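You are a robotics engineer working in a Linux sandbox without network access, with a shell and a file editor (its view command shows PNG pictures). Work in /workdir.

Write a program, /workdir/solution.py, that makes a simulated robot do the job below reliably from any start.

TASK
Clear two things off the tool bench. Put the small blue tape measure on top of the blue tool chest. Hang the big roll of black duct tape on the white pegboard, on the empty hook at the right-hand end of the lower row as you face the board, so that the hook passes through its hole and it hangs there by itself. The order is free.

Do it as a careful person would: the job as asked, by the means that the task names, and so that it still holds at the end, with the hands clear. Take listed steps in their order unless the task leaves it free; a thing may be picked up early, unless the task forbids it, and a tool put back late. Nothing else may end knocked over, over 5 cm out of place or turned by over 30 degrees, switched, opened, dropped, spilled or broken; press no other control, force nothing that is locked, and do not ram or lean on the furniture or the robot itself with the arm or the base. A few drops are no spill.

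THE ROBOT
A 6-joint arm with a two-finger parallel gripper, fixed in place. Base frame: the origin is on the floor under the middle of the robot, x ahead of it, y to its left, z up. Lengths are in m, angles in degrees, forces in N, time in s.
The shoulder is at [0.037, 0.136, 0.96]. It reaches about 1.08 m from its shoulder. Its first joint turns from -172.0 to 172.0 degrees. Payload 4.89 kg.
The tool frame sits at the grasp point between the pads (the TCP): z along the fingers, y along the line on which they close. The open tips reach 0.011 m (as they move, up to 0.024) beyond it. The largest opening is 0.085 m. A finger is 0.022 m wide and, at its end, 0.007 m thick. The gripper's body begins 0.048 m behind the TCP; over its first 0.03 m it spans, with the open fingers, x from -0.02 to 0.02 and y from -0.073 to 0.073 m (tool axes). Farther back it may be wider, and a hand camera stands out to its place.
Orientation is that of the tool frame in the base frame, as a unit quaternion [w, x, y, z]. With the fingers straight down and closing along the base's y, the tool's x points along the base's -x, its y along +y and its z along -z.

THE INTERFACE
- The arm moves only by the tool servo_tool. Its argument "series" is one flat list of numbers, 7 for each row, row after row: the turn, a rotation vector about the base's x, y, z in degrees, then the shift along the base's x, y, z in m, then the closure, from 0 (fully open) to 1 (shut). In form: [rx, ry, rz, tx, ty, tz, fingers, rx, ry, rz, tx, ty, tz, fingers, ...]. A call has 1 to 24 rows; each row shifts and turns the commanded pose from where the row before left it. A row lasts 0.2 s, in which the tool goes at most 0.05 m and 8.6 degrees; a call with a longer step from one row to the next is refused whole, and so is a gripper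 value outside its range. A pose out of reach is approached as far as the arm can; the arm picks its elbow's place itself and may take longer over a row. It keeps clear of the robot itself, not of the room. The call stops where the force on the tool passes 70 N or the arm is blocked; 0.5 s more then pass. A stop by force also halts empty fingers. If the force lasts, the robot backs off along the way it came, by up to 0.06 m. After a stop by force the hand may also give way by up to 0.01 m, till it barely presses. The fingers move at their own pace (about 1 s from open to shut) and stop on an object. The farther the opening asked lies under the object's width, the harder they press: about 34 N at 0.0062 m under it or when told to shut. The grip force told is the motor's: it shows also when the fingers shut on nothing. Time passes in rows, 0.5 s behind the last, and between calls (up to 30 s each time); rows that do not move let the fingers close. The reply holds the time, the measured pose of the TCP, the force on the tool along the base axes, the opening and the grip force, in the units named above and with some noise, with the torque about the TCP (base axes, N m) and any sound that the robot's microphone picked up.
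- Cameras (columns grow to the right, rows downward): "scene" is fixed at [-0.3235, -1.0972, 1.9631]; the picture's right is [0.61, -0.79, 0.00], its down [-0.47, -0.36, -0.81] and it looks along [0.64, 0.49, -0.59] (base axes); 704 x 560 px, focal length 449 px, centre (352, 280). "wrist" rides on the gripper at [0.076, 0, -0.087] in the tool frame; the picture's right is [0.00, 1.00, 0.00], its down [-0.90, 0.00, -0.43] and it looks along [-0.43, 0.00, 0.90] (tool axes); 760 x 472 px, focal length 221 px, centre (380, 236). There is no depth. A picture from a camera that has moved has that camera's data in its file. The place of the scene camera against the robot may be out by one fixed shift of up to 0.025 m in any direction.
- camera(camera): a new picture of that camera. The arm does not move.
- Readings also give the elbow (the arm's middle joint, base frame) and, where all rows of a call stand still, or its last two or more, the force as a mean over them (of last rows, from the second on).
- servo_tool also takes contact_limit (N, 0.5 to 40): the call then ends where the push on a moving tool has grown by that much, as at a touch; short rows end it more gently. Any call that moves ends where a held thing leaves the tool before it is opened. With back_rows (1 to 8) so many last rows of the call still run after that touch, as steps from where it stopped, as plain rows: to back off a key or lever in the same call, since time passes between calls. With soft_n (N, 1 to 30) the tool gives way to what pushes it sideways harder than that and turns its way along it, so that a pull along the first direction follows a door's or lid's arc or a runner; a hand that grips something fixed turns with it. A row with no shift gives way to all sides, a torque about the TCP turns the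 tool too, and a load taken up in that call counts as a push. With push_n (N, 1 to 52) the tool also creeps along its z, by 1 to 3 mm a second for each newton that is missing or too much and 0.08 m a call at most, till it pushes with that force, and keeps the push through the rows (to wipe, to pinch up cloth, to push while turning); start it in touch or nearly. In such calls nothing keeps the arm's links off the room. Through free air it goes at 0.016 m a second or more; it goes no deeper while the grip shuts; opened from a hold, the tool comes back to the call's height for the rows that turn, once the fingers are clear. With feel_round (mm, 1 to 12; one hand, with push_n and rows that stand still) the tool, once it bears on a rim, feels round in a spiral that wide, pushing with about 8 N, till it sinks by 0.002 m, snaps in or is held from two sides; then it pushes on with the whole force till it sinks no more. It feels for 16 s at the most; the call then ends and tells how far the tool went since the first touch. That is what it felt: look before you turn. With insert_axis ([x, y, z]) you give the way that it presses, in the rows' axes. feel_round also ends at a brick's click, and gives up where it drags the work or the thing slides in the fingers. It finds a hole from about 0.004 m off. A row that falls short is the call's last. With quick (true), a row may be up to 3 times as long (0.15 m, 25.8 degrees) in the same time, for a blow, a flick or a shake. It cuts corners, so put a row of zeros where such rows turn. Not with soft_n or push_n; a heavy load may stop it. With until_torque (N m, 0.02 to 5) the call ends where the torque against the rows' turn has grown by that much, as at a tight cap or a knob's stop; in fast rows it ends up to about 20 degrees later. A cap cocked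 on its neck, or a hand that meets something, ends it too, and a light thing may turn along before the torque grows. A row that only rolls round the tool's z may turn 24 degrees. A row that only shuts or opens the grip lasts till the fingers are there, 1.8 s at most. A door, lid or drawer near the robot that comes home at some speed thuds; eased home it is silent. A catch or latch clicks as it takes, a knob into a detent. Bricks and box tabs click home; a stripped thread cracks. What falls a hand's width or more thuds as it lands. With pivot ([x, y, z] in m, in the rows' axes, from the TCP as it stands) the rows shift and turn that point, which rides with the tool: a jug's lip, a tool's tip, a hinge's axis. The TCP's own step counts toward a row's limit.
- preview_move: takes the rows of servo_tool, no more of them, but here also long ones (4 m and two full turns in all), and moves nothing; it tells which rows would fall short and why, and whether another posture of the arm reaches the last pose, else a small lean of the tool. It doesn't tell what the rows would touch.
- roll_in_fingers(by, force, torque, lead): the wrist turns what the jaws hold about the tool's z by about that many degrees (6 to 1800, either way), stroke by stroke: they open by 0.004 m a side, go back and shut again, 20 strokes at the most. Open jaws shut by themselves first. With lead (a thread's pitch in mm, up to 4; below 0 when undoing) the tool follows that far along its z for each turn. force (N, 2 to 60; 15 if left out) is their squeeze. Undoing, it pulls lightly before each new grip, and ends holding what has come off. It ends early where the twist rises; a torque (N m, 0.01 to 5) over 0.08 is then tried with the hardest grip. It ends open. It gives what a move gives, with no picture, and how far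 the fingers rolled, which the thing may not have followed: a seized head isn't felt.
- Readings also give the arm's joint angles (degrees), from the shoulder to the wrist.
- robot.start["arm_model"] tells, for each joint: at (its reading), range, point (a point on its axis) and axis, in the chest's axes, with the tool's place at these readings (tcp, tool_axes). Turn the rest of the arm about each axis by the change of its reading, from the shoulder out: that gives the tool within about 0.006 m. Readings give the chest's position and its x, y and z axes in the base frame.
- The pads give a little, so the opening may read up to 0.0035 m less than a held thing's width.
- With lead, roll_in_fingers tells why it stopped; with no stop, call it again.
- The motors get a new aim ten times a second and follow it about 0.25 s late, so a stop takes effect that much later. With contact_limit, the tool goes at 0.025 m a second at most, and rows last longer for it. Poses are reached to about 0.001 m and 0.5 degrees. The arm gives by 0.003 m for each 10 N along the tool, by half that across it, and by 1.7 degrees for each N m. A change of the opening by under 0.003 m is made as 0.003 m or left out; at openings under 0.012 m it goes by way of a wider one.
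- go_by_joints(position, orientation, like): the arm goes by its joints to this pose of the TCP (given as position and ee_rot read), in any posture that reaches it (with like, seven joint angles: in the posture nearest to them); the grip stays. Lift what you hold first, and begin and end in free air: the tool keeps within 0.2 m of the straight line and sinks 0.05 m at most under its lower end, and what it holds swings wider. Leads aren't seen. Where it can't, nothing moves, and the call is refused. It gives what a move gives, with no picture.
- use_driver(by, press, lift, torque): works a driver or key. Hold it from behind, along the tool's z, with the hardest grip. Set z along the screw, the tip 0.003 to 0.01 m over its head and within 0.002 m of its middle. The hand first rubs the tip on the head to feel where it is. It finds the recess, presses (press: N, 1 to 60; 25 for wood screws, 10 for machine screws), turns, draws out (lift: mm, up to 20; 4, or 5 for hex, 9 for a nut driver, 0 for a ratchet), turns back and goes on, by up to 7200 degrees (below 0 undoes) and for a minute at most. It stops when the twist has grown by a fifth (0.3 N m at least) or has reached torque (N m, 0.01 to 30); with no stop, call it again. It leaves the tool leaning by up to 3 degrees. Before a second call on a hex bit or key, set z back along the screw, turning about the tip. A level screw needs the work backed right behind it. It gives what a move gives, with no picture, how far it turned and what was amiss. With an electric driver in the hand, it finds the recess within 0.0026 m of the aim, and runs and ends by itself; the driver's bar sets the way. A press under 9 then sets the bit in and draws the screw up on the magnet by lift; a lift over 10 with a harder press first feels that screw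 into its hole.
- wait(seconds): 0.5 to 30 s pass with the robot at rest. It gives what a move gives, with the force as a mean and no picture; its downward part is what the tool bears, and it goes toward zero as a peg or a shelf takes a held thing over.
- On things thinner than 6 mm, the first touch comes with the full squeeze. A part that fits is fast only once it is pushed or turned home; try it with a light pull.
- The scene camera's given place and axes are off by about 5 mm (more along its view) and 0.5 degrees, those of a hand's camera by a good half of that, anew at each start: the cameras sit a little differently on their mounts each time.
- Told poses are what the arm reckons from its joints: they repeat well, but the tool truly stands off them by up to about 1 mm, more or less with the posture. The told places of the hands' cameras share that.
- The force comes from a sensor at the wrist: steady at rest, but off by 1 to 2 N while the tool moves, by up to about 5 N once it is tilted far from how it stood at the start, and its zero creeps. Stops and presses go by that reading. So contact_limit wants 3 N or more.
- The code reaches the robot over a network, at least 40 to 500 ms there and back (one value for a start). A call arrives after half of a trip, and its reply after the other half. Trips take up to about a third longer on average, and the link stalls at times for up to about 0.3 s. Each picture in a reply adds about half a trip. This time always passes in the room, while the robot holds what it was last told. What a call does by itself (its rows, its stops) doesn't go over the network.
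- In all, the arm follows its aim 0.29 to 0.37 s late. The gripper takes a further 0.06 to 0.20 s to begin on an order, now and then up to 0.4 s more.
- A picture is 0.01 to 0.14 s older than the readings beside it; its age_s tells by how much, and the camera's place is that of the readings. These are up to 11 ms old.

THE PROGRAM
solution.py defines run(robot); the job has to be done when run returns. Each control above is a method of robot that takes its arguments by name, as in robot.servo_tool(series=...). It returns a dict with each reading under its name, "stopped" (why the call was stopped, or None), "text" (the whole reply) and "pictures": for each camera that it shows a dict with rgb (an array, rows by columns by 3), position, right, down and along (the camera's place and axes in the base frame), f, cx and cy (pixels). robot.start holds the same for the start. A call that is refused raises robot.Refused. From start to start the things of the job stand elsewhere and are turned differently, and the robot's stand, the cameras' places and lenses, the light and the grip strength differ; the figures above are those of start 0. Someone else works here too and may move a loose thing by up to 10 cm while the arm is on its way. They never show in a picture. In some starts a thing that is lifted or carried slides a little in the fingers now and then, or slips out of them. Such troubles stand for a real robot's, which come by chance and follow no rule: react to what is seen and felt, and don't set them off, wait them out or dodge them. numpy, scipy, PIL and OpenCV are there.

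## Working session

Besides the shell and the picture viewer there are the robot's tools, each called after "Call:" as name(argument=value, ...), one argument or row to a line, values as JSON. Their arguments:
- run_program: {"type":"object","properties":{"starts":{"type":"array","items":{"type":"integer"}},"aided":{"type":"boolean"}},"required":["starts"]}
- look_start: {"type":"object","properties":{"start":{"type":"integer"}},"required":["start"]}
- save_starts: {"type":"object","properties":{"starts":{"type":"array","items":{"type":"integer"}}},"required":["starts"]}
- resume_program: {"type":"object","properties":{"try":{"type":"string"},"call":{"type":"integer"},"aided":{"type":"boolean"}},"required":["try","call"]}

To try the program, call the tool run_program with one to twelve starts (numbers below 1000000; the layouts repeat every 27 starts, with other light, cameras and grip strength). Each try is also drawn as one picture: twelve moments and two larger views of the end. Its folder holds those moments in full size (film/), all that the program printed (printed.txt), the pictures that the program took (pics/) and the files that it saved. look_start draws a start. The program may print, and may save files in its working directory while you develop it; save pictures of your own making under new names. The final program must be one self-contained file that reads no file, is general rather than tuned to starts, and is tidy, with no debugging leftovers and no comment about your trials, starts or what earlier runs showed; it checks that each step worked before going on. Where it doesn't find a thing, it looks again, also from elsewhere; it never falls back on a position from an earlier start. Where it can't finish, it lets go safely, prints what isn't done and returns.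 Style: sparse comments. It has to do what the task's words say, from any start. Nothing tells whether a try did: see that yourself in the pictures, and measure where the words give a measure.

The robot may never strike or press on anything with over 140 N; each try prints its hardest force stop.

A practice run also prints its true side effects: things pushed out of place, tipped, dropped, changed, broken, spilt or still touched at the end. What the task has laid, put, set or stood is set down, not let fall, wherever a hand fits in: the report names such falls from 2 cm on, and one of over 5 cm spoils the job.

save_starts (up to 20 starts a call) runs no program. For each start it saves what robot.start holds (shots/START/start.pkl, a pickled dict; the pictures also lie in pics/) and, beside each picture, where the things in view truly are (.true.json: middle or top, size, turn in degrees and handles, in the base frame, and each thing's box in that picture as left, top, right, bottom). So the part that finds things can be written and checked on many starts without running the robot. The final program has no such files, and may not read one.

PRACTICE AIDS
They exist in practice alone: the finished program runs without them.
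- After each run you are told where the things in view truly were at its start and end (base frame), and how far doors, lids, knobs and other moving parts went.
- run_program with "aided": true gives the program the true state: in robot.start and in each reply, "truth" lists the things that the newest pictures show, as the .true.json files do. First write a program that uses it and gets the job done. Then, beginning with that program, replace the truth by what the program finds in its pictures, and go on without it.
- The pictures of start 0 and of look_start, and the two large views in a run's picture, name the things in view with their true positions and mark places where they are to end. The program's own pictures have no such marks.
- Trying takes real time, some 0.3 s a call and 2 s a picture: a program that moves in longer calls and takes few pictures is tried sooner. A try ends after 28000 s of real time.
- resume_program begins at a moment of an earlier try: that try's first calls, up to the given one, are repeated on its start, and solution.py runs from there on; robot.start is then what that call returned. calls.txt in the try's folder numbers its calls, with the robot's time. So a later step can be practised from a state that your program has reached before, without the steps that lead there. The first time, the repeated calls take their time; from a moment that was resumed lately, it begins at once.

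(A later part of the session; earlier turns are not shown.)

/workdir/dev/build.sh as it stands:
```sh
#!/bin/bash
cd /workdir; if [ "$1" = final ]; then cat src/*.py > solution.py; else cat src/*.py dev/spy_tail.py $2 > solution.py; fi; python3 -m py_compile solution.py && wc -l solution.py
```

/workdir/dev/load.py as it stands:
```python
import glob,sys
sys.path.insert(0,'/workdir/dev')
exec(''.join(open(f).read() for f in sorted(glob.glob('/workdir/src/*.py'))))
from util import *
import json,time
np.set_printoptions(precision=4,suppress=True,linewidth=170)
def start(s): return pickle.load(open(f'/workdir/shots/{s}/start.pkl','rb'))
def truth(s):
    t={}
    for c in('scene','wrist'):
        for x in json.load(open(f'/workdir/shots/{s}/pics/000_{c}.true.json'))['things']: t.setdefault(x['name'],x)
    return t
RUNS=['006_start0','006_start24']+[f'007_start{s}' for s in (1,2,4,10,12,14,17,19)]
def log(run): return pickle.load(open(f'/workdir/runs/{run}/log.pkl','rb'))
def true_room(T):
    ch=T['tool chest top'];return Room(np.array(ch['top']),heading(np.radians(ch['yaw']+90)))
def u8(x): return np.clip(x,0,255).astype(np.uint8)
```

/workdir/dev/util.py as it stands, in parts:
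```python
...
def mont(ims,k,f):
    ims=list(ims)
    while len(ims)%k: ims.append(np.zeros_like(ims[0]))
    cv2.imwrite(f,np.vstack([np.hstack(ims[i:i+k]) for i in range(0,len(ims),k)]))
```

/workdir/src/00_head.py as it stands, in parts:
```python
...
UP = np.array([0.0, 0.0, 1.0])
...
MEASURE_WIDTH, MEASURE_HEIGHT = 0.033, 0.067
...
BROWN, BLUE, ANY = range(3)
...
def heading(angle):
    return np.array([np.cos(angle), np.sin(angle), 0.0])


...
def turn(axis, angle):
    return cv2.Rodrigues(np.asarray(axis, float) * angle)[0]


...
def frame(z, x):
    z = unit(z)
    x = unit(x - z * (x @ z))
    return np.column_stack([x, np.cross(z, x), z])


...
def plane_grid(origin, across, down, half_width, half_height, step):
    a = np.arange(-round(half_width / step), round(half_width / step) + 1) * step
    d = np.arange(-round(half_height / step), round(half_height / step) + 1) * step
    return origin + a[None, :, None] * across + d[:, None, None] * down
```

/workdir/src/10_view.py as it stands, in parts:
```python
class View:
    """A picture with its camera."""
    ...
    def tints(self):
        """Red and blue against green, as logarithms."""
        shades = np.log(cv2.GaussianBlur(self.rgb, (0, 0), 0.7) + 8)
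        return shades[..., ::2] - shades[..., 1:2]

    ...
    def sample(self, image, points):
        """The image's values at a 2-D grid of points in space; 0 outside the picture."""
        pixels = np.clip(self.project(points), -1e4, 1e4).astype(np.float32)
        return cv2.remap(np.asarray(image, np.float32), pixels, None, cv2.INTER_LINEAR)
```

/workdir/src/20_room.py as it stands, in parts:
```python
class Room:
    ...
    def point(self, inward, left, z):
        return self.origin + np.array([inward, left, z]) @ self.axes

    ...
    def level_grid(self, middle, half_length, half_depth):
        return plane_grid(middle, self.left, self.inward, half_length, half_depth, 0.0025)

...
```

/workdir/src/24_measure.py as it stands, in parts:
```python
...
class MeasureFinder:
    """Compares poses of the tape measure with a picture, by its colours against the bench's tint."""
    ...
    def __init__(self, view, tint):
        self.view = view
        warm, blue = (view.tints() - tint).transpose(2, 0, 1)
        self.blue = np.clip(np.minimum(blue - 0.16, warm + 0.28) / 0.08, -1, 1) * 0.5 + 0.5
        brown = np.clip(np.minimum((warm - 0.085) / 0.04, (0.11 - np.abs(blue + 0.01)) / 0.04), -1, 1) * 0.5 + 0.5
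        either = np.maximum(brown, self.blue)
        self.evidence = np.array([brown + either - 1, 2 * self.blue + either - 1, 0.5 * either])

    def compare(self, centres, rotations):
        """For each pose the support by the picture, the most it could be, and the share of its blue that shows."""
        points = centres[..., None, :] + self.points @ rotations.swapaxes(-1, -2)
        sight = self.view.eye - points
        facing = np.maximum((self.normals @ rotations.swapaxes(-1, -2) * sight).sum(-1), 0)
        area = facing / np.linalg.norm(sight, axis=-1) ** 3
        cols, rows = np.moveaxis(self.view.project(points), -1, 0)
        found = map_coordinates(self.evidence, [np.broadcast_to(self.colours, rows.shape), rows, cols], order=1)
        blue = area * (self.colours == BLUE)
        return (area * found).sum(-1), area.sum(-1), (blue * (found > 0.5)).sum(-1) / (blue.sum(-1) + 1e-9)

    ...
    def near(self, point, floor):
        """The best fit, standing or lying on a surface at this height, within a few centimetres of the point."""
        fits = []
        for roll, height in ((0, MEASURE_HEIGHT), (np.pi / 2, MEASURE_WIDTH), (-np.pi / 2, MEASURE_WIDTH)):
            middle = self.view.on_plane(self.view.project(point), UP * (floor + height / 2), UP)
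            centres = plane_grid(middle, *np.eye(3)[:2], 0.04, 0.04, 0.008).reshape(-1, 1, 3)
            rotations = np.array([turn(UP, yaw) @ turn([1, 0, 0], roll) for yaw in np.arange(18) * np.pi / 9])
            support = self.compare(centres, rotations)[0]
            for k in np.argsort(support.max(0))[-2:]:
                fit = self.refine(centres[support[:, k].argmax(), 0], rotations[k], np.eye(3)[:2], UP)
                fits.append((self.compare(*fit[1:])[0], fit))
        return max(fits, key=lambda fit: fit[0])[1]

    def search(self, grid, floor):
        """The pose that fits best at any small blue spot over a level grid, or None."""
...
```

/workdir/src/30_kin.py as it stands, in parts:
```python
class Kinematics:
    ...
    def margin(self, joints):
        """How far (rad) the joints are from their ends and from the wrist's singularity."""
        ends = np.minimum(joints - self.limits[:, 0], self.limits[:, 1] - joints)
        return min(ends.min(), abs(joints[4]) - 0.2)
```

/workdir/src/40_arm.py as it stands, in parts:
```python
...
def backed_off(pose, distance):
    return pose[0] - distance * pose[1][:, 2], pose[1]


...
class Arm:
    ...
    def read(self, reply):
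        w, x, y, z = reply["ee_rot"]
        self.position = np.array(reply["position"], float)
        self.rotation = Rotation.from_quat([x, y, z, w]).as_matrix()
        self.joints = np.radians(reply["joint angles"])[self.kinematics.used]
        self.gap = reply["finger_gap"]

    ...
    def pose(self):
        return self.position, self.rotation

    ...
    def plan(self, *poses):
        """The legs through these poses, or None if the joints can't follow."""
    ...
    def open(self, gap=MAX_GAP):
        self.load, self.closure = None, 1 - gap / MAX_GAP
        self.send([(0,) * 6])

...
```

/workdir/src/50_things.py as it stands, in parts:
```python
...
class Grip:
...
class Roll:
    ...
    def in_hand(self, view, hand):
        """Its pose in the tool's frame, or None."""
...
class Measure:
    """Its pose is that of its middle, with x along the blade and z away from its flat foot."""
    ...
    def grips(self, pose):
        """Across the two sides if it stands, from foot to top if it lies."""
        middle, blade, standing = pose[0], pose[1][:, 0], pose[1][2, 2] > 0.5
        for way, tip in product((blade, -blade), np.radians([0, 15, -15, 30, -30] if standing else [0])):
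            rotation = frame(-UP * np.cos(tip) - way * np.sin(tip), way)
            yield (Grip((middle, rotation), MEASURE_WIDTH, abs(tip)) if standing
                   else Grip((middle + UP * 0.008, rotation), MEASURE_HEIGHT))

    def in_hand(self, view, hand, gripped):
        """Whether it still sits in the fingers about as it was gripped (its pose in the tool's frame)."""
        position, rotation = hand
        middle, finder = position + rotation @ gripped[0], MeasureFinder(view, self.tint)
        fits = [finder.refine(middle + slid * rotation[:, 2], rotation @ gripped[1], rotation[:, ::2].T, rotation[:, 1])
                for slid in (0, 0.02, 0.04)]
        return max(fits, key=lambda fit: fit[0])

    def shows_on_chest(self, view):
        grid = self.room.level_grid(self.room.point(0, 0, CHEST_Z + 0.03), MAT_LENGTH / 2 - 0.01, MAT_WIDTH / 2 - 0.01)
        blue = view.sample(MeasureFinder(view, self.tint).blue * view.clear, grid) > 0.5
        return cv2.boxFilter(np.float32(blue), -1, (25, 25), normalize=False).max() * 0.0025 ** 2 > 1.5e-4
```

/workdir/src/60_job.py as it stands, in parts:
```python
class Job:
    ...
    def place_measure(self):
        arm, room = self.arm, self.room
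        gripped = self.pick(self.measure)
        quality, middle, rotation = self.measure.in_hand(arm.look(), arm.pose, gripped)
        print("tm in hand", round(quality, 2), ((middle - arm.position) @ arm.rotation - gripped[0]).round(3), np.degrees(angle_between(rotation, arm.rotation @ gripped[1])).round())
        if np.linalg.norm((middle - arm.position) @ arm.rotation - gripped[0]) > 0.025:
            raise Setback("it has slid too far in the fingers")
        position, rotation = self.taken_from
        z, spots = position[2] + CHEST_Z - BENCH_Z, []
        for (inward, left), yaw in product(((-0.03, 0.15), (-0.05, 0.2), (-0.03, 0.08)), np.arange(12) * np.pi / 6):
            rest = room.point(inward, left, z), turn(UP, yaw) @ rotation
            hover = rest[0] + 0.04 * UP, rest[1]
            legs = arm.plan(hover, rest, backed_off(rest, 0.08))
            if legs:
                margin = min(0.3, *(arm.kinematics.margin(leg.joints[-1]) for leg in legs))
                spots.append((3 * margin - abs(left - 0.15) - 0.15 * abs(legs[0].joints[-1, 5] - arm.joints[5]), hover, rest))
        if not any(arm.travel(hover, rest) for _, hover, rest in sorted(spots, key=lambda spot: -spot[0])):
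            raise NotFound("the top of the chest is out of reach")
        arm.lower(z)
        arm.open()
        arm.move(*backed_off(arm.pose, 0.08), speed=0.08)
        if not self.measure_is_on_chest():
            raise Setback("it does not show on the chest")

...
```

```bash
cd /workdir; wc -l src/*; cut -c1-200 runs/009_start2/trace.txt; cat > dev/t13.py <<'E'
exec(open('/workdir/dev/load.py').read())
ims=[]
for run in('009_start0','009_start2'):
    L=log(run);T=L[-1][2];room=true_room(T)
    v=View(L[2][1],True);tint=np.median(v.sample(v.tints(),plane_grid(room.point(-.33,.6,.82),room.left,room.inward,.3,.12,.005)).reshape(-1,2),0)
    v=View(L[-1][1],True);f=MeasureFinder(v,tint)
    ims+=[u8(v.rgb[...,::-1]),cv2.cvtColor(u8(f.blue*255),cv2.COLOR_GRAY2BGR)]
    print(tint,np.median(v.sample(v.tints()-tint,room.level_grid(room.point(0,0,1.17),.2,.1)).reshape(-1,2),0))
mont(ims,2,'/workdir/viz/m.png')
E
python3 dev/t13.py
```

```text
   77 src/00_head.py
   38 src/10_view.py
   46 src/20_room.py
   27 src/21_chest.py
   36 src/22_hook.py
   46 src/23_roll.py
   78 src/24_measure.py
   39 src/30_kin.py
  177 src/40_arm.py
   88 src/50_things.py
  269 src/60_job.py
  921 total
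2.0 survey/move/send [0.5104, 0.1661, 1.3195] F [0.7, 0.0, -0.4] gap 0.0853 [4, 2, 0, 62, 63, 90, 4]  
  shot 0 survey/room_guesses/look [([0.283, -0.283, 0.844], 45.0, 0), ([0.33, -0.115, 0.853], 36.0, 1)]
8.2 travel/move/send [0.3446, -0.4263, 1.4204] F [-1.3, 0.5, 0.6] gap 0.0853 [-79, -6, 0, 64, 82, 75, -30]  
  shot 1 survey/look [([0.283, -0.283, 0.844], 45.0, 0), ([0.33, -0.115, 0.853], 36.0, 1)]
11.9 travel/move/send [0.389, -0.2899, 1.2802] F [0.9, -0.2, 0.5] gap 0.0853 [-59, -6, 0, 75, 69, 90, -14]  
  shot 2 survey/look [([0.283, -0.283, 0.844], 45.0, 0), ([0.33, -0.115, 0.853], 36.0, 1)]
39.9 hang_roll/find_hook/travel/move/send [0.4458, -0.5158, 1.5008] F [-3.5, -0.8, -1.3] gap 0.0853 [-77, -1, 0, 89, 178, 58, -90]  
  shot 3 hang_roll/find_hook/look [([0.283, -0.283, 0.844], 45.0, 0), ([0.33, -0.115, 0.853], 36.0, 1)]
42.5 hang_roll/find_hook/travel/move/send [0.4463, -0.5166, 1.6192] F [-3.5, -0.3, -1.1] gap 0.0853 [-77, 2, 0, 68, 160, 58, -90]  
  shot 4 hang_roll/find_hook/look [([0.283, -0.283, 0.844], 45.0, 0), ([0.33, -0.115, 0.853], 36.0, 1)]
45.5 hang_roll/find_hook/travel/move/send [0.5283, -0.5872, 1.6285] F [-3.2, -1.2, -1.5] gap 0.0853 [-70, 19, 0, 46, 155, 65, -90]  
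  shot 5 hang_roll/find_hook/look [([0.283, -0.283, 0.844], 45.0, 0), ([0.33, -0.115, 0.853], 36.0, 1)]
48.1 hang_roll/find_hook/travel/move/send [0.5288, -0.5874, 1.5384] F [-3.7, -0.5, -0.7] gap 0.0853 [-70, 15, 0, 66, 170, 65, -90]  
  shot 6 hang_roll/find_hook/look [([0.283, -0.283, 0.844], 45.0, 0), ([0.33, -0.115, 0.853], 36.0, 1)]
50.4 hang_roll/pick/open/send [0.5287, -0.5874, 1.5385] F [-3.9, -0.7, -0.7] gap 0.0505 [-70, 15, 0, 66, 170, 65, -90]  
55.1 hang_roll/pick/search/travel/move/send [0.3891, -0.2899, 1.2801] F [0.1, 0.9, -0.2] gap 0.0505 [-59, -6, 0, 75, 69, 90, -14]  
  shot 7 hang_roll/pick/search/look [([0.283, -0.283, 0.844], 45.0, 0), ([0.33, -0.115, 0.853], 36.0, 1)]
74.3 hang_roll/pick/travel/move/send [0.3168, -0.25, 0.9291] F [0.7, 0.3, -0.3] gap 0.0505 [-66, -14, 0, 135, 120, 90, -21]  
  shot 8 hang_roll/pick/look [([0.283, -0.283, 0.844], 45.0, 0), ([0.33, -0.115, 0.853], 36.0, 1)]
76.2 hang_roll/pick/move/send [0.3146, -0.2481, 0.9195] F [0.2, 0.8, 0.1] gap 0.0505 [-67, -14, 0, 137, 123, 90, -22]  
80.5 hang_roll/pick/feel/move/send [0.3149, -0.2485, 0.8535] F [0.6, 1.0, 0.3] gap 0.0505 [-66, -5, 0, 142, 138, 90, -21]  
  shot 9 hang_roll/pick/look [([0.283, -0.283, 0.844], 45.0, 0), ([0.33, -0.115, 0.853], 36.0, 1)]
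83.1 hang_roll/pick/grasp/send [0.3148, -0.2483, 0.8535] F [-0.1, 1.3, 0.2] gap 0.0212 [-66, -5, 0, 142, 137, 90, -21]  
85.6 hang_roll/pick/move/send [0.3146, -0.2485, 0.9436] F [-0.4, 0.1, -3.4] gap 0.0212 [-66, -16, 0, 134, 118, 90, -21]  
89.7 hang_roll/pick/travel/move/send [0.3157, -0.249, 1.2789] F [0.1, 0.5, -2.4] gap 0.0212 [-66, -18, 0, 84, 67, 90, -21]  
95.4 hang_roll/travel/move/send [0.4833, -0.6513, 1.5511] F [-2.9, 0.2, -3.4] gap 0.02 [-76, 20, 0, 57, 166, 59, -90]  
  shot 10 hang_roll/roll_in_hand/look [([0.493, -0.661, 1.598], 47.0, 90), ([0.33, -0.115, 0.853], 36.0, 1)]
97.1 hang_roll/move/send [0.5028, -0.6705, 1.5526] F [-3.9, -0.2, -2.9] gap 0.02 [-75, 24, 0, 50, 165, 60, -90]  
102.2 hang_roll/feel/move/send [0.5664, -0.7335, 1.5528] F [-2.8, -0.1, -2.9] gap 0.02 [-71, 44, 0, 18, 152, 65, -90]  
104.8 hang_roll/feel/move/send [0.5661, -0.7335, 1.5226] F [-3.5, -1.1, -3.2] gap 0.02 [-71, 40, 0, 30, 161, 65, -90]  
106.5 hang_roll/lower/feel/move/send [0.5656, -0.7333, 1.5221] F [-4.2, -1.7, -1.1] gap 0.02 [-71, 40, 0, 30, 161, 65, -90] stopped in row 5: the force on the tool changed by as much as was aske 
  shot 11 hang_roll/roll_in_hand/look [([0.575, -0.742, 1.569], 41.0, 90), ([0.33, -0.115, 0.853], 36.0, 1)]
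108.3 hang_roll/open/send [0.5656, -0.7333, 1.5221] F [-3.4, -1.0, -0.9] gap 0.0403 [-71, 40, 0, 30, 161, 65, -90]  
111.6 hang_roll/move/send [0.4951, -0.6625, 1.522] F [-3.1, -0.2, -0.4] gap 0.0403 [-75, 21, 0, 59, 171, 60, -90]  
113.0 hang_roll/roll_hangs/travel/move/send [0.4736, -0.6418, 1.5476] F [-3.1, -0.6, -0.5] gap 0.0403 [-78, 18, 0, 60, 168, 57, -90]  
  shot 12 hang_roll/roll_hangs/look [([0.575, -0.744, 1.567], 60.0, 87), ([0.33, -0.115, 0.853], 36.0, 1)]
115.1 place_measure/pick/open/send [0.4737, -0.6417, 1.5478] F [-2.5, -0.7, -0.5] gap 0.0853 [-78, 18, 0, 60, 168, 57, -90]  
119.8 place_measure/pick/search/travel/move/send [0.3898, -0.2907, 1.2797] F [0.7, 0.3, -0.1] gap 0.0853 [-59, -6, 0, 75, 69, 90, -14]  
  shot 13 place_measure/pick/search/look [([0.575, -0.744, 1.567], 60.0, 87), ([0.33, -0.115, 0.853], 36.0, 1)]
133.6 place_measure/pick/travel/move/send [0.3285, -0.1136, 0.9386] F [0.6, 0.1, -0.3] gap 0.0853 [-50, -28, 0, 141, 113, 90, -86]  
  shot 14 place_measure/pick/look [([0.575, -0.744, 1.567], 60.0, 87), ([0.33, -0.115, 0.853], 36.0, 1)]
137.2 place_measure/pick/move/send [0.3279, -0.1154, 0.9284] F [0.4, 0.9, -0.1] gap 0.0853 [-50, -28, 0, 143, 115, 90, -86]  
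141.7 place_measure/pick/feel/move/send [0.3279, -0.1154, 0.8539] F [0.6, 0.5, -0.1] gap 0.0853 [-50, -17, 0, 151, 134, 90, -85]  
  shot 15 place_measure/pick/look [([0.575, -0.744, 1.567], 60.0, 87), ([0.33, -0.115, 0.853], 36.0, 1)]
147.2 place_measure/pick/grasp/send [0.3279, -0.1154, 0.854] F [0.2, 0.4, 0.7] gap 0.0331 [-51, -17, 0, 151, 134, 90, -85]  
149.7 place_measure/pick/move/send [0.3282, -0.1156, 0.9435] F [0.6, 0.8, -3.9] gap 0.0331 [-50, -29, 0, 141, 112, 90, -85]  
153.8 place_measure/pick/travel/move/send [0.3895, -0.1765, 1.2794] F [-0.5, 0.2, -3.4] gap 0.0331 [-49, -15, 0, 83, 67, 90, -84]  
  shot 16 attempt/place_measure/look [([0.575, -0.744, 1.567], 60.0, 87), ([0.391, -0.176, 1.279], 35.0, 0)]
158.9 recover/travel/move/send [0.3275, -0.1158, 0.9342] F [0.9, -0.6, -2.1] gap 0.0331 [-51, -28, 0, 142, 114, 90, -86]  
163.4 recover/lower/feel/move/send [0.3277, -0.1158, 0.8588] F [0.2, 0.2, -2.4] gap 0.0328 [-51, -18, 0, 150, 132, 90, -86]  
165.6 recover/lower/feel/move/send [0.3273, -0.1156, 0.8543] F [0.9, 0.2, -2.8] gap 0.0328 [-51, -17, 0, 151, 133, 90, -86] stopped in row 7: the force on the tool changed by as much as was aske 
167.5 recover/open/send [0.3274, -0.1157, 0.8545] F [1.4, 0.5, -0.3] gap 0.0853 [-51, -17, 0, 151, 133, 90, -86]  
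170.0 recover/move/send [0.3276, -0.116, 0.9243] F [0.3, -0.2, -0.7] gap 0.0853 [-51, -27, 0, 143, 116, 90, -86]  
174.7 measure_is_on_chest/travel/move/send [0.3606, -0.4312, 1.4194] F [-1.0, 0.1, -0.2] gap 0.0853 [-77, -4, 0, 62, 82, 76, -29]  
  shot 17 attempt/measure_is_on_chest/look [([0.575, -0.744, 1.567], 60.0, 87), ([0.329, -0.115, 0.853], 36.0, 1)]
178.0 travel/move/send [0.3892, -0.2896, 1.2807] F [0.5, 0.6, 0.2] gap 0.0853 [-59, -7, 0, 76, 70, 90, -14]  
[-0.0021 -0.1522] [0.1264 0.0336]
[-0.0511 -0.1412] [0.1138 0.0429]
```

View /workdir/viz/m.png

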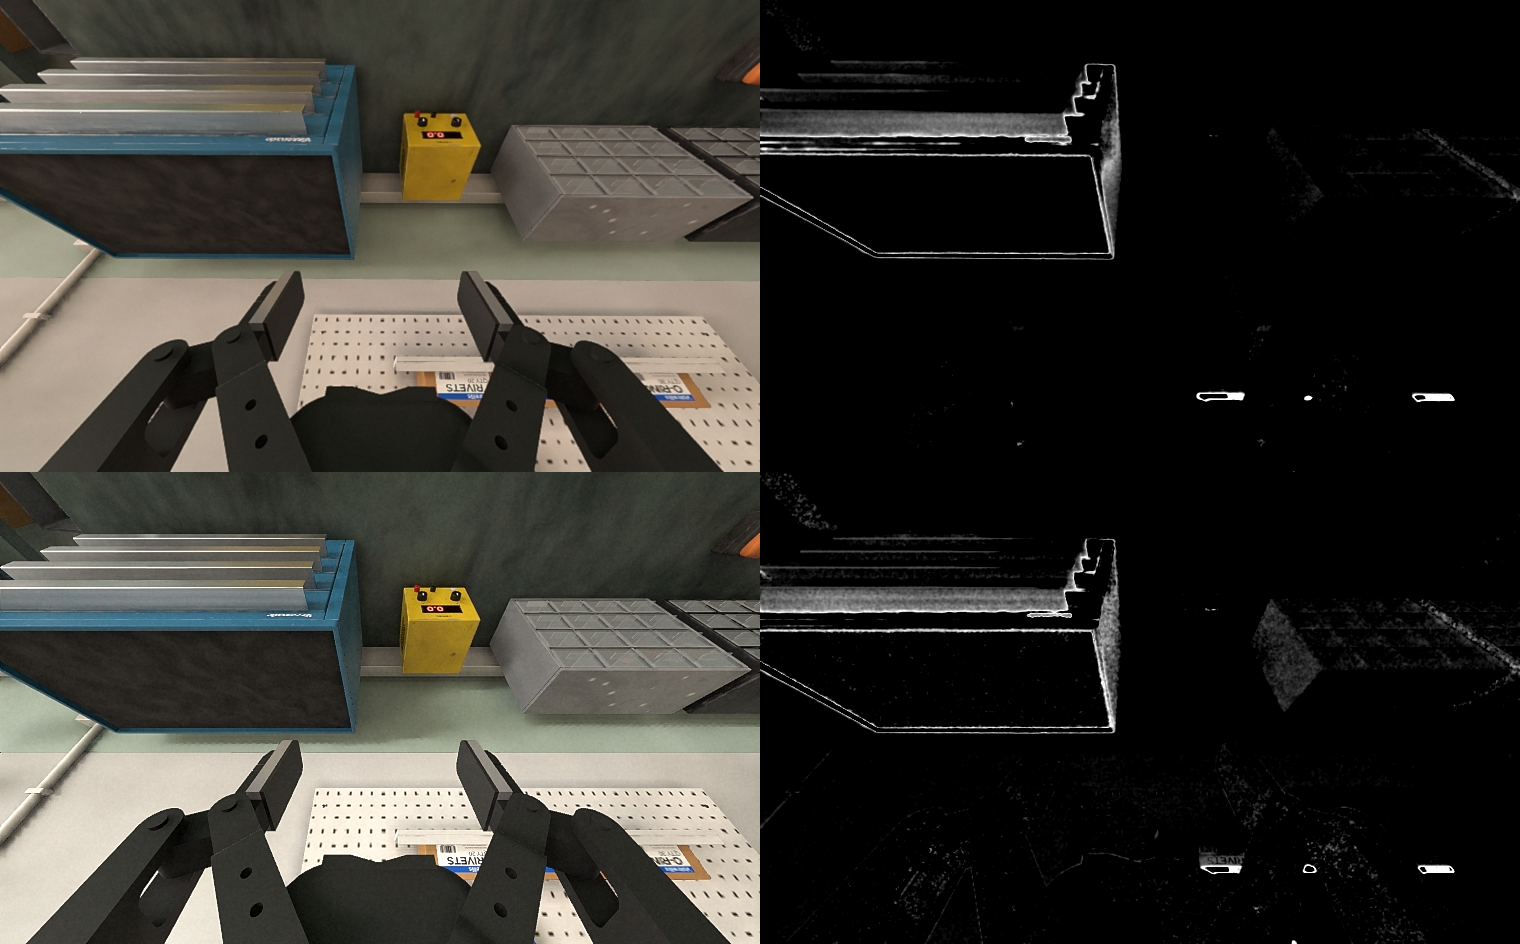

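```bash
cd /workdir; python3 - <<'E'
p='/workdir/src/24_measure.py';s=open(p).read()
s=s.replace("np.minimum(blue - 0.16, warm + 0.28)","np.minimum(blue - 0.17, blue + warm - 0.14)")
s=s.replace('''    def compare(self, centres, rotations):''','''    def compare(self, centres, rotations, every=1):''')
s=s.replace('''        points = centres[..., None, :] + self.points @ rotations.swapaxes(-1, -2)
''','''        turned, colours = rotations.swapaxes(-1, -2), self.colours[::every]
        points = centres[..., None, :] + self.points[::every] @ turned
''').replace("(self.normals @ rotations.swapaxes(-1, -2) * sight)","(self.normals[::every] @ turned * sight)").replace("np.broadcast_to(self.colours,","np.broadcast_to(colours,").replace("(self.colours == BLUE)","(colours == BLUE)").replace("support = self.compare(centres, rotations)[0]","support = self.compare(centres, rotations, every=5)[0]")
open(p,'w').write(s)
E
cat > dev/t14.py <<'E'
exec(open('/workdir/dev/load.py').read())
class Fake:
    def __init__(s,st): s.start=st
for s in (0,1,2,4,7,17,24):
    st=start(s);T=truth(s);arm=Arm(Fake(st));room=arm.room=true_room(T);n=room.inward
    arm.joints=arm.plan(room.home)[0].joints[-1];arm.position,arm.rotation=room.home
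    print('start',s)
    for spot in((-.03,.14),(-.05,.2),(-.07,.21)):
      out={}
      for tip in(0,10,20,30,-10,-20,-30):
        best=None;a=np.radians(tip)
        for yaw in np.arange(18)*np.pi/9:
            way=heading(yaw);R=frame(-UP*np.cos(a)-way*np.sin(a),way);rest=room.point(*spot,1.2035),R
            legs=arm.plan((rest[0]+.04*UP,R),rest,backed_off(rest,.07))
            if legs: best=max(best or 0,round(np.degrees(min(arm.kinematics.margin(l.joints[-1]) for l in legs))))
        out[tip]=best
      print('  ',spot,out)
for run in('009_start0','009_start2'):
    L=log(run);T=L[-1][2];room=true_room(T)
    v=View(L[2][1],True);tint=np.median(v.sample(v.tints(),plane_grid(room.point(-.33,.6,.82),room.left,room.inward,.3,.12,.005)).reshape(-1,2),0)
    m=Measure(room,tint);t0=time.time();r=m.search(v,room.point(-.2,.5,.82),.8,.32);print(r[0],L[2][2]['tape measure']['centre'],time.time()-t0,m.shows_on_chest(View(L[-1][1],True)))
E
python3 dev/t14.py
```

```text
start 0
   (-0.03, 0.14) {0: None, 10: 22, 20: 47, 30: 61, -10: 18, -20: 34, -30: 49}
   (-0.05, 0.2) {0: None, 10: 37, 20: 56, 30: 68, -10: 30, -20: 47, -30: 52}
   (-0.07, 0.21) {0: 15, 10: 43, 20: 61, 30: 71, -10: 37, -20: 51, -30: 52}
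start 1
   (-0.03, 0.14) {0: None, 10: 34, 20: 54, 30: 67, -10: 28, -20: 46, -30: 48}
   (-0.05, 0.2) {0: 15, 10: 43, 20: 61, 30: 72, -10: 39, -20: 46, -30: 51}
   (-0.07, 0.21) {0: 26, 10: 48, 20: 65, 30: 76, -10: 41, -20: 51, -30: 52}
start 2
   (-0.03, 0.14) {0: None, 10: 9, 20: 42, 30: 56, -10: 8, -20: 36, -30: 42}
   (-0.05, 0.2) {0: None, 10: 32, 20: 53, 30: 65, -10: 29, -20: 41, -30: 51}
   (-0.07, 0.21) {0: None, 10: 39, 20: 58, 30: 69, -10: 32, -20: 47, -30: 51}
start 4
   (-0.03, 0.14) {0: None, 10: 35, 20: 55, 30: 67, -10: 29, -20: 47, -30: 47}
   (-0.05, 0.2) {0: 19, 10: 45, 20: 62, 30: 73, -10: 41, -20: 48, -30: 52}
   (-0.07, 0.21) {0: 29, 10: 50, 20: 66, 30: 76, -10: 42, -20: 53, -30: 52}
start 7
   (-0.03, 0.14) {0: None, 10: 29, 20: 51, 30: 64, -10: 26, -20: 41, -30: 51}
   (-0.05, 0.2) {0: 9, 10: 41, 20: 59, 30: 71, -10: 36, -20: 47, -30: 52}
   (-0.07, 0.21) {0: 23, 10: 47, 20: 64, 30: 73, -10: 43, -20: 48, -30: 52}
start 17
   (-0.03, 0.14) {0: None, 10: 32, 20: 53, 30: 66, -10: 29, -20: 40, -30: 50}
   (-0.05, 0.2) {0: 13, 10: 42, 20: 60, 30: 71, -10: 36, -20: 50, -30: 51}
   (-0.07, 0.21) {0: 25, 10: 48, 20: 64, 30: 75, -10: 42, -20: 55, -30: 51}
start 24
   (-0.03, 0.14) {0: None, 10: None, 20: 33, 30: 50, -10: None, -20: 29, -30: 36}
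   (-0.05, 0.2) {0: None, 10: 17, 20: 45, 30: 59, -10: 13, -20: 34, -30: 49}
   (-0.07, 0.21) {0: None, 10: 28, 20: 50, 30: 63, -10: 26, -20: 41, -30: 50}
[ 0.5008 -0.1272  0.8535] [0.501, -0.129, 0.853] 2.179192543029785 False
[ 0.3285 -0.1138  0.8535] [0.33, -0.115, 0.853] 4.369480848312378 False
```

```bash
cd /workdir; python3 - <<'E'
p='/workdir/src/50_things.py';s=open(p).read()
a=s.index('        """Across the two sides');b=s.index('    def in_hand(self, view, hand, gripped)')
s=s[:a]+'''        """Across its sides if it stands, from foot to top if it lies; leaning, as the reach to the chest needs."""
        middle, blade, standing = pose[0], pose[1][:, 0], pose[1][2, 2] > 0.5
        for way, (lean, cost) in product((blade, -blade), ((-20, 0), (20, 0.25), (-30, 0.3), (30, 0.5))):
            rotation = turn(np.cross(UP, way), np.radians(lean)) @ frame(-UP, way)
            yield (Grip((middle, rotation), MEASURE_WIDTH, cost) if standing
                   else Grip((middle + UP * 0.008, rotation), MEASURE_HEIGHT, cost))

'''+s[b:]
open(p,'w').write(s)
p='/workdir/src/60_job.py';s=open(p).read()
s=s.replace("((-0.03, 0.15), (-0.05, 0.2), (-0.03, 0.08)), np.arange(12) * np.pi / 6","((-0.03, 0.16), (-0.06, 0.2)), np.arange(18) * np.pi / 9").replace("abs(left - 0.15)","left")
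open(p,'w').write(s)
E
python3 -c "
exec(open('/workdir/dev/load.py').read())
way=heading(.3);print(turn(np.cross(UP, way), np.radians(20)) @ frame(-UP, way)-frame(-UP*np.cos(.349)-way*np.sin(.349),way))"; dev/build.sh
```

```text
[[-0.      0.     -0.0001]
 [-0.      0.     -0.    ]
 [-0.0001 -0.      0.    ]]
954 solution.py
```

Call:
run_program(
  starts=[0,24,7,17],
  aided=true,
)

```text
start 0: the program ran to its end; ended at 379 s after 210 calls; force stops 0; side effects: none; picture: runs/010_start0/film.png
truly, at the start (base frame, m): tape measure middle [0.501, -0.129, 0.853], turned 1.0 degrees; tool chest top top [0.301, -0.81, 1.17], turned -135.0 degrees; duct tape middle [0.318, -0.247, 0.844], turned 45.0 degrees; bottom right pegboard hook top [0.603, -0.7, 1.603], turned -135.0 degrees
truly, at the end (base frame, m): tape measure middle [0.406, -0.622, 1.186], turned 15.0 degrees; tool chest top top [0.301, -0.81, 1.17], turned -135.0 degrees; duct tape middle [0.609, -0.706, 1.567], turned 48.0 degrees; bottom right pegboard hook top [0.603, -0.7, 1.603], turned -135.0 degrees
truly, parts that move: battery charger amps knob turns from 0 (shut) to 270 (open) degrees: 0 at the start, 0 to 0 on the way, 0 at the end; battery charger volts knob turns from 0 (shut) to 270 (open) degrees: 0 at the start, 0 to 0 on the way, 0 at the end; third right seal cabinet drawer slides from 0 (shut) to 125 (open) mm: 0 at the start, 0 to 0 on the way, 0 at the end; second right seal cabinet drawer slides from 0 (shut) to 125 (open) mm: 0 at the start, 0 to 0 on the way, 0 at the end; bottom right seal cabinet drawer slides from 0 (shut) to 125 (open) mm: 0 at the start, 0 to 0 on the way, 0 at the end; top right seal cabinet drawer slides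 from 0 (shut) to 125 (open) mm: 0 at the start, 0 to 0 on the way, 0 at the end; third third seal cabinet drawer slides from 0 (shut) to 125 (open) mm: 0 at the start, 0 to 0 on the way, 0 at the end; second third seal cabinet drawer slides from 0 (shut) to 125 (open) mm: 0 at the start, 0 to 0 on the way, 0 at the end
duct tape: the fingers met something on the way down
duct tape: it slipped out of the fingers
True
tape measure: it slipped out of the fingers
tape measure: it slipped out of the fingers
tape measure: it does not stay in one place
tape measure: it does not stay in one place
tape measure: it does not stay in one place
tm in hand 0.87 [ 0.001 -0.    -0.   ] 1.0
True

start 24: the program ran to its end; ended at 130 s after 73 calls; force stops 0; side effects: none; picture: runs/010_start24/film.png
truly, at the start (base frame, m): tape measure middle [0.58, -0.103, 0.853], turned -127.0 degrees; tool chest top top [0.336, -0.845, 1.17], turned -135.0 degrees; duct tape middle [0.354, -0.283, 0.844], turned 45.0 degrees; bottom right pegboard hook top [0.638, -0.735, 1.603], turned -135.0 degrees
truly, at the end (base frame, m): tape measure middle [0.427, -0.709, 1.203], turned -107.0 degrees; tool chest top top [0.336, -0.845, 1.17], turned -135.0 degrees; duct tape middle [0.646, -0.744, 1.567], turned -145.0 degrees; bottom right pegboard hook top [0.638, -0.735, 1.603], turned -135.0 degrees
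truly, parts that move: battery charger amps knob turns from 0 (shut) to 270 (open) degrees: 0 at the start, 0 to 0 on the way, 0 at the end; battery charger volts knob turns from 0 (shut) to 270 (open) degrees: 0 at the start, 0 to 0 on the way, 0 at the end; third right seal cabinet drawer slides from 0 (shut) to 125 (open) mm: 0 at the start, 0 to 0 on the way, 0 at the end; second right seal cabinet drawer slides from 0 (shut) to 125 (open) mm: 0 at the start, 0 to 0 on the way, 0 at the end; bottom right seal cabinet drawer slides from 0 (shut) to 125 (open) mm: 0 at the start, 0 to 0 on the way, 0 at the end; top right seal cabinet drawer slides from 0 (shut) to 125 (open) mm: 0 at the start, 0 to 0 on the way, 0 at the end; top tool chest drawer slides from 0 (shut) to 215 (open) mm: 0 at the start, 0 to 0 on the way, 0 at the end; second tool chest drawer slides from 0 (shut) to 215 (open) mm: 0 at the start, 0 to 0 on the way, 0 at the end
True
tm in hand 0.99 [ 0.003 -0.    -0.003] 3.0
True

start 7: the program ran to its end; ended at 136 s after 77 calls; force stops 0; side effects: none; picture: runs/010_start7/film.png
truly, at the start (base frame, m): tape measure middle [0.57, 0.218, 0.853], turned -157.0 degrees; tool chest top top [0.785, -0.41, 1.17], turned -90.0 degrees; duct tape middle [0.4, 0.0, 0.844], turned 90.0 degrees; bottom right pegboard hook top [0.921, -0.118, 1.603], turned -90.0 degrees; battery charger amps knob middle [0.731, 0.058, 0.898], turned to 0.0 degrees (shut 0.0, open 270.0); battery charger volts knob middle [0.731, 0.143, 0.898], turned to 0.0 degrees (shut 0.0, open 270.0)
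truly, at the end (base frame, m): tape measure middle [0.721, -0.21, 1.203], turned 63.0 degrees; tool chest top top [0.785, -0.41, 1.17], turned -90.0 degrees; duct tape middle [0.934, -0.119, 1.567], turned -100.0 degrees; bottom right pegboard hook top [0.921, -0.118, 1.603], turned -90.0 degrees
truly, parts that move: battery charger amps knob turns from 0 (shut) to 270 (open) degrees: 0 at the start, 0 to 0 on the way, 0 at the end; battery charger volts knob turns from 0 (shut) to 270 (open) degrees: 0 at the start, 0 to 0 on the way, 0 at the end; third right seal cabinet drawer slides from 0 (shut) to 125 (open) mm: 0 at the start, 0 to 0 on the way, 0 at the end; second right seal cabinet drawer slides from 0 (shut) to 125 (open) mm: 0 at the start, 0 to 0 on the way, 0 at the end; bottom right seal cabinet drawer slides from 0 (shut) to 125 (open) mm: 0 at the start, 0 to 0 on the way, 0 at the end; top right seal cabinet drawer slides from 0 (shut) to 125 (open) mm: 0 at the start, 0 to 0 on the way, 0 at the end; third third seal cabinet drawer slides from 0 (shut) to 125 (open) mm: 0 at the start, 0 to 0 on the way, 0 at the end; second third seal cabinet drawer slides from 0 (shut) to 125 (open) mm: 0 at the start, 0 to 0 on the way, 0 at the end
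True
tm in hand 1.04 [ 0.004  0.    -0.004] 4.0
True

start 17: the program ran to its end; ended at 124 s after 79 calls; force stops 0; side effects: none; picture: runs/010_start17/film.png
truly, at the start (base frame, m): tape measure middle [0.04, 0.552, 0.853], turned 45.0 degrees; tool chest top top [0.81, 0.301, 1.17], turned -45.0 degrees; duct tape middle [0.247, 0.318, 0.844], turned 135.0 degrees; bottom right pegboard hook top [0.7, 0.603, 1.603], turned -45.0 degrees; top tool chest drawer middle [0.757, 0.248, 1.1], slid to 0.0 (shut 0.0, open 0.215); second tool chest drawer middle [0.757, 0.248, 1.031], slid to 0.0 (shut 0.0, open 0.215); rubber gloves middle [0.531, 0.103, 0.828], turned -45.0 degrees; third tool chest drawer middle [0.757, 0.248, 0.961], slid to 0.0 (shut 0.0, open 0.215)
truly, at the end (base frame, m): tape measure middle [0.624, 0.39, 1.203], turned -57.0 degrees; tool chest top top [0.81, 0.301, 1.17], turned -45.0 degrees; duct tape middle [0.709, 0.611, 1.567], turned 150.0 degrees; bottom right pegboard hook top [0.7, 0.603, 1.603], turned -45.0 degrees
truly, parts that move: top tool chest drawer slides from 0 (shut) to 215 (open) mm: 0 at the start, 0 to 0 on the way, 0 at the end; second tool chest drawer slides from 0 (shut) to 215 (open) mm: 0 at the start, 0 to 0 on the way, 0 at the end; third tool chest drawer slides from 0 (shut) to 215 (open) mm: 0 at the start, 0 to 0 on the way, 0 at the end; battery charger amps knob turns from 0 (shut) to 270 (open) degrees: 0 at the start, 0 to 0 on the way, 0 at the end; battery charger volts knob turns from 0 (shut) to 270 (open) degrees: 0 at the start, 0 to 0 on the way, 0 at the end; third right seal cabinet drawer slides from 0 (shut) to 125 (open) mm: 0 at the start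, 0 to 0 on the way, 0 at the end; second right seal cabinet drawer slides from 0 (shut) to 125 (open) mm: 0 at the start, 0 to 0 on the way, 0 at the end; bottom right seal cabinet drawer slides from 0 (shut) to 125 (open) mm: 0 at the start, 0 to 0 on the way, 0 at the end
True
tm in hand 0.97 [ 0.002  0.    -0.   ] 2.0
True
```

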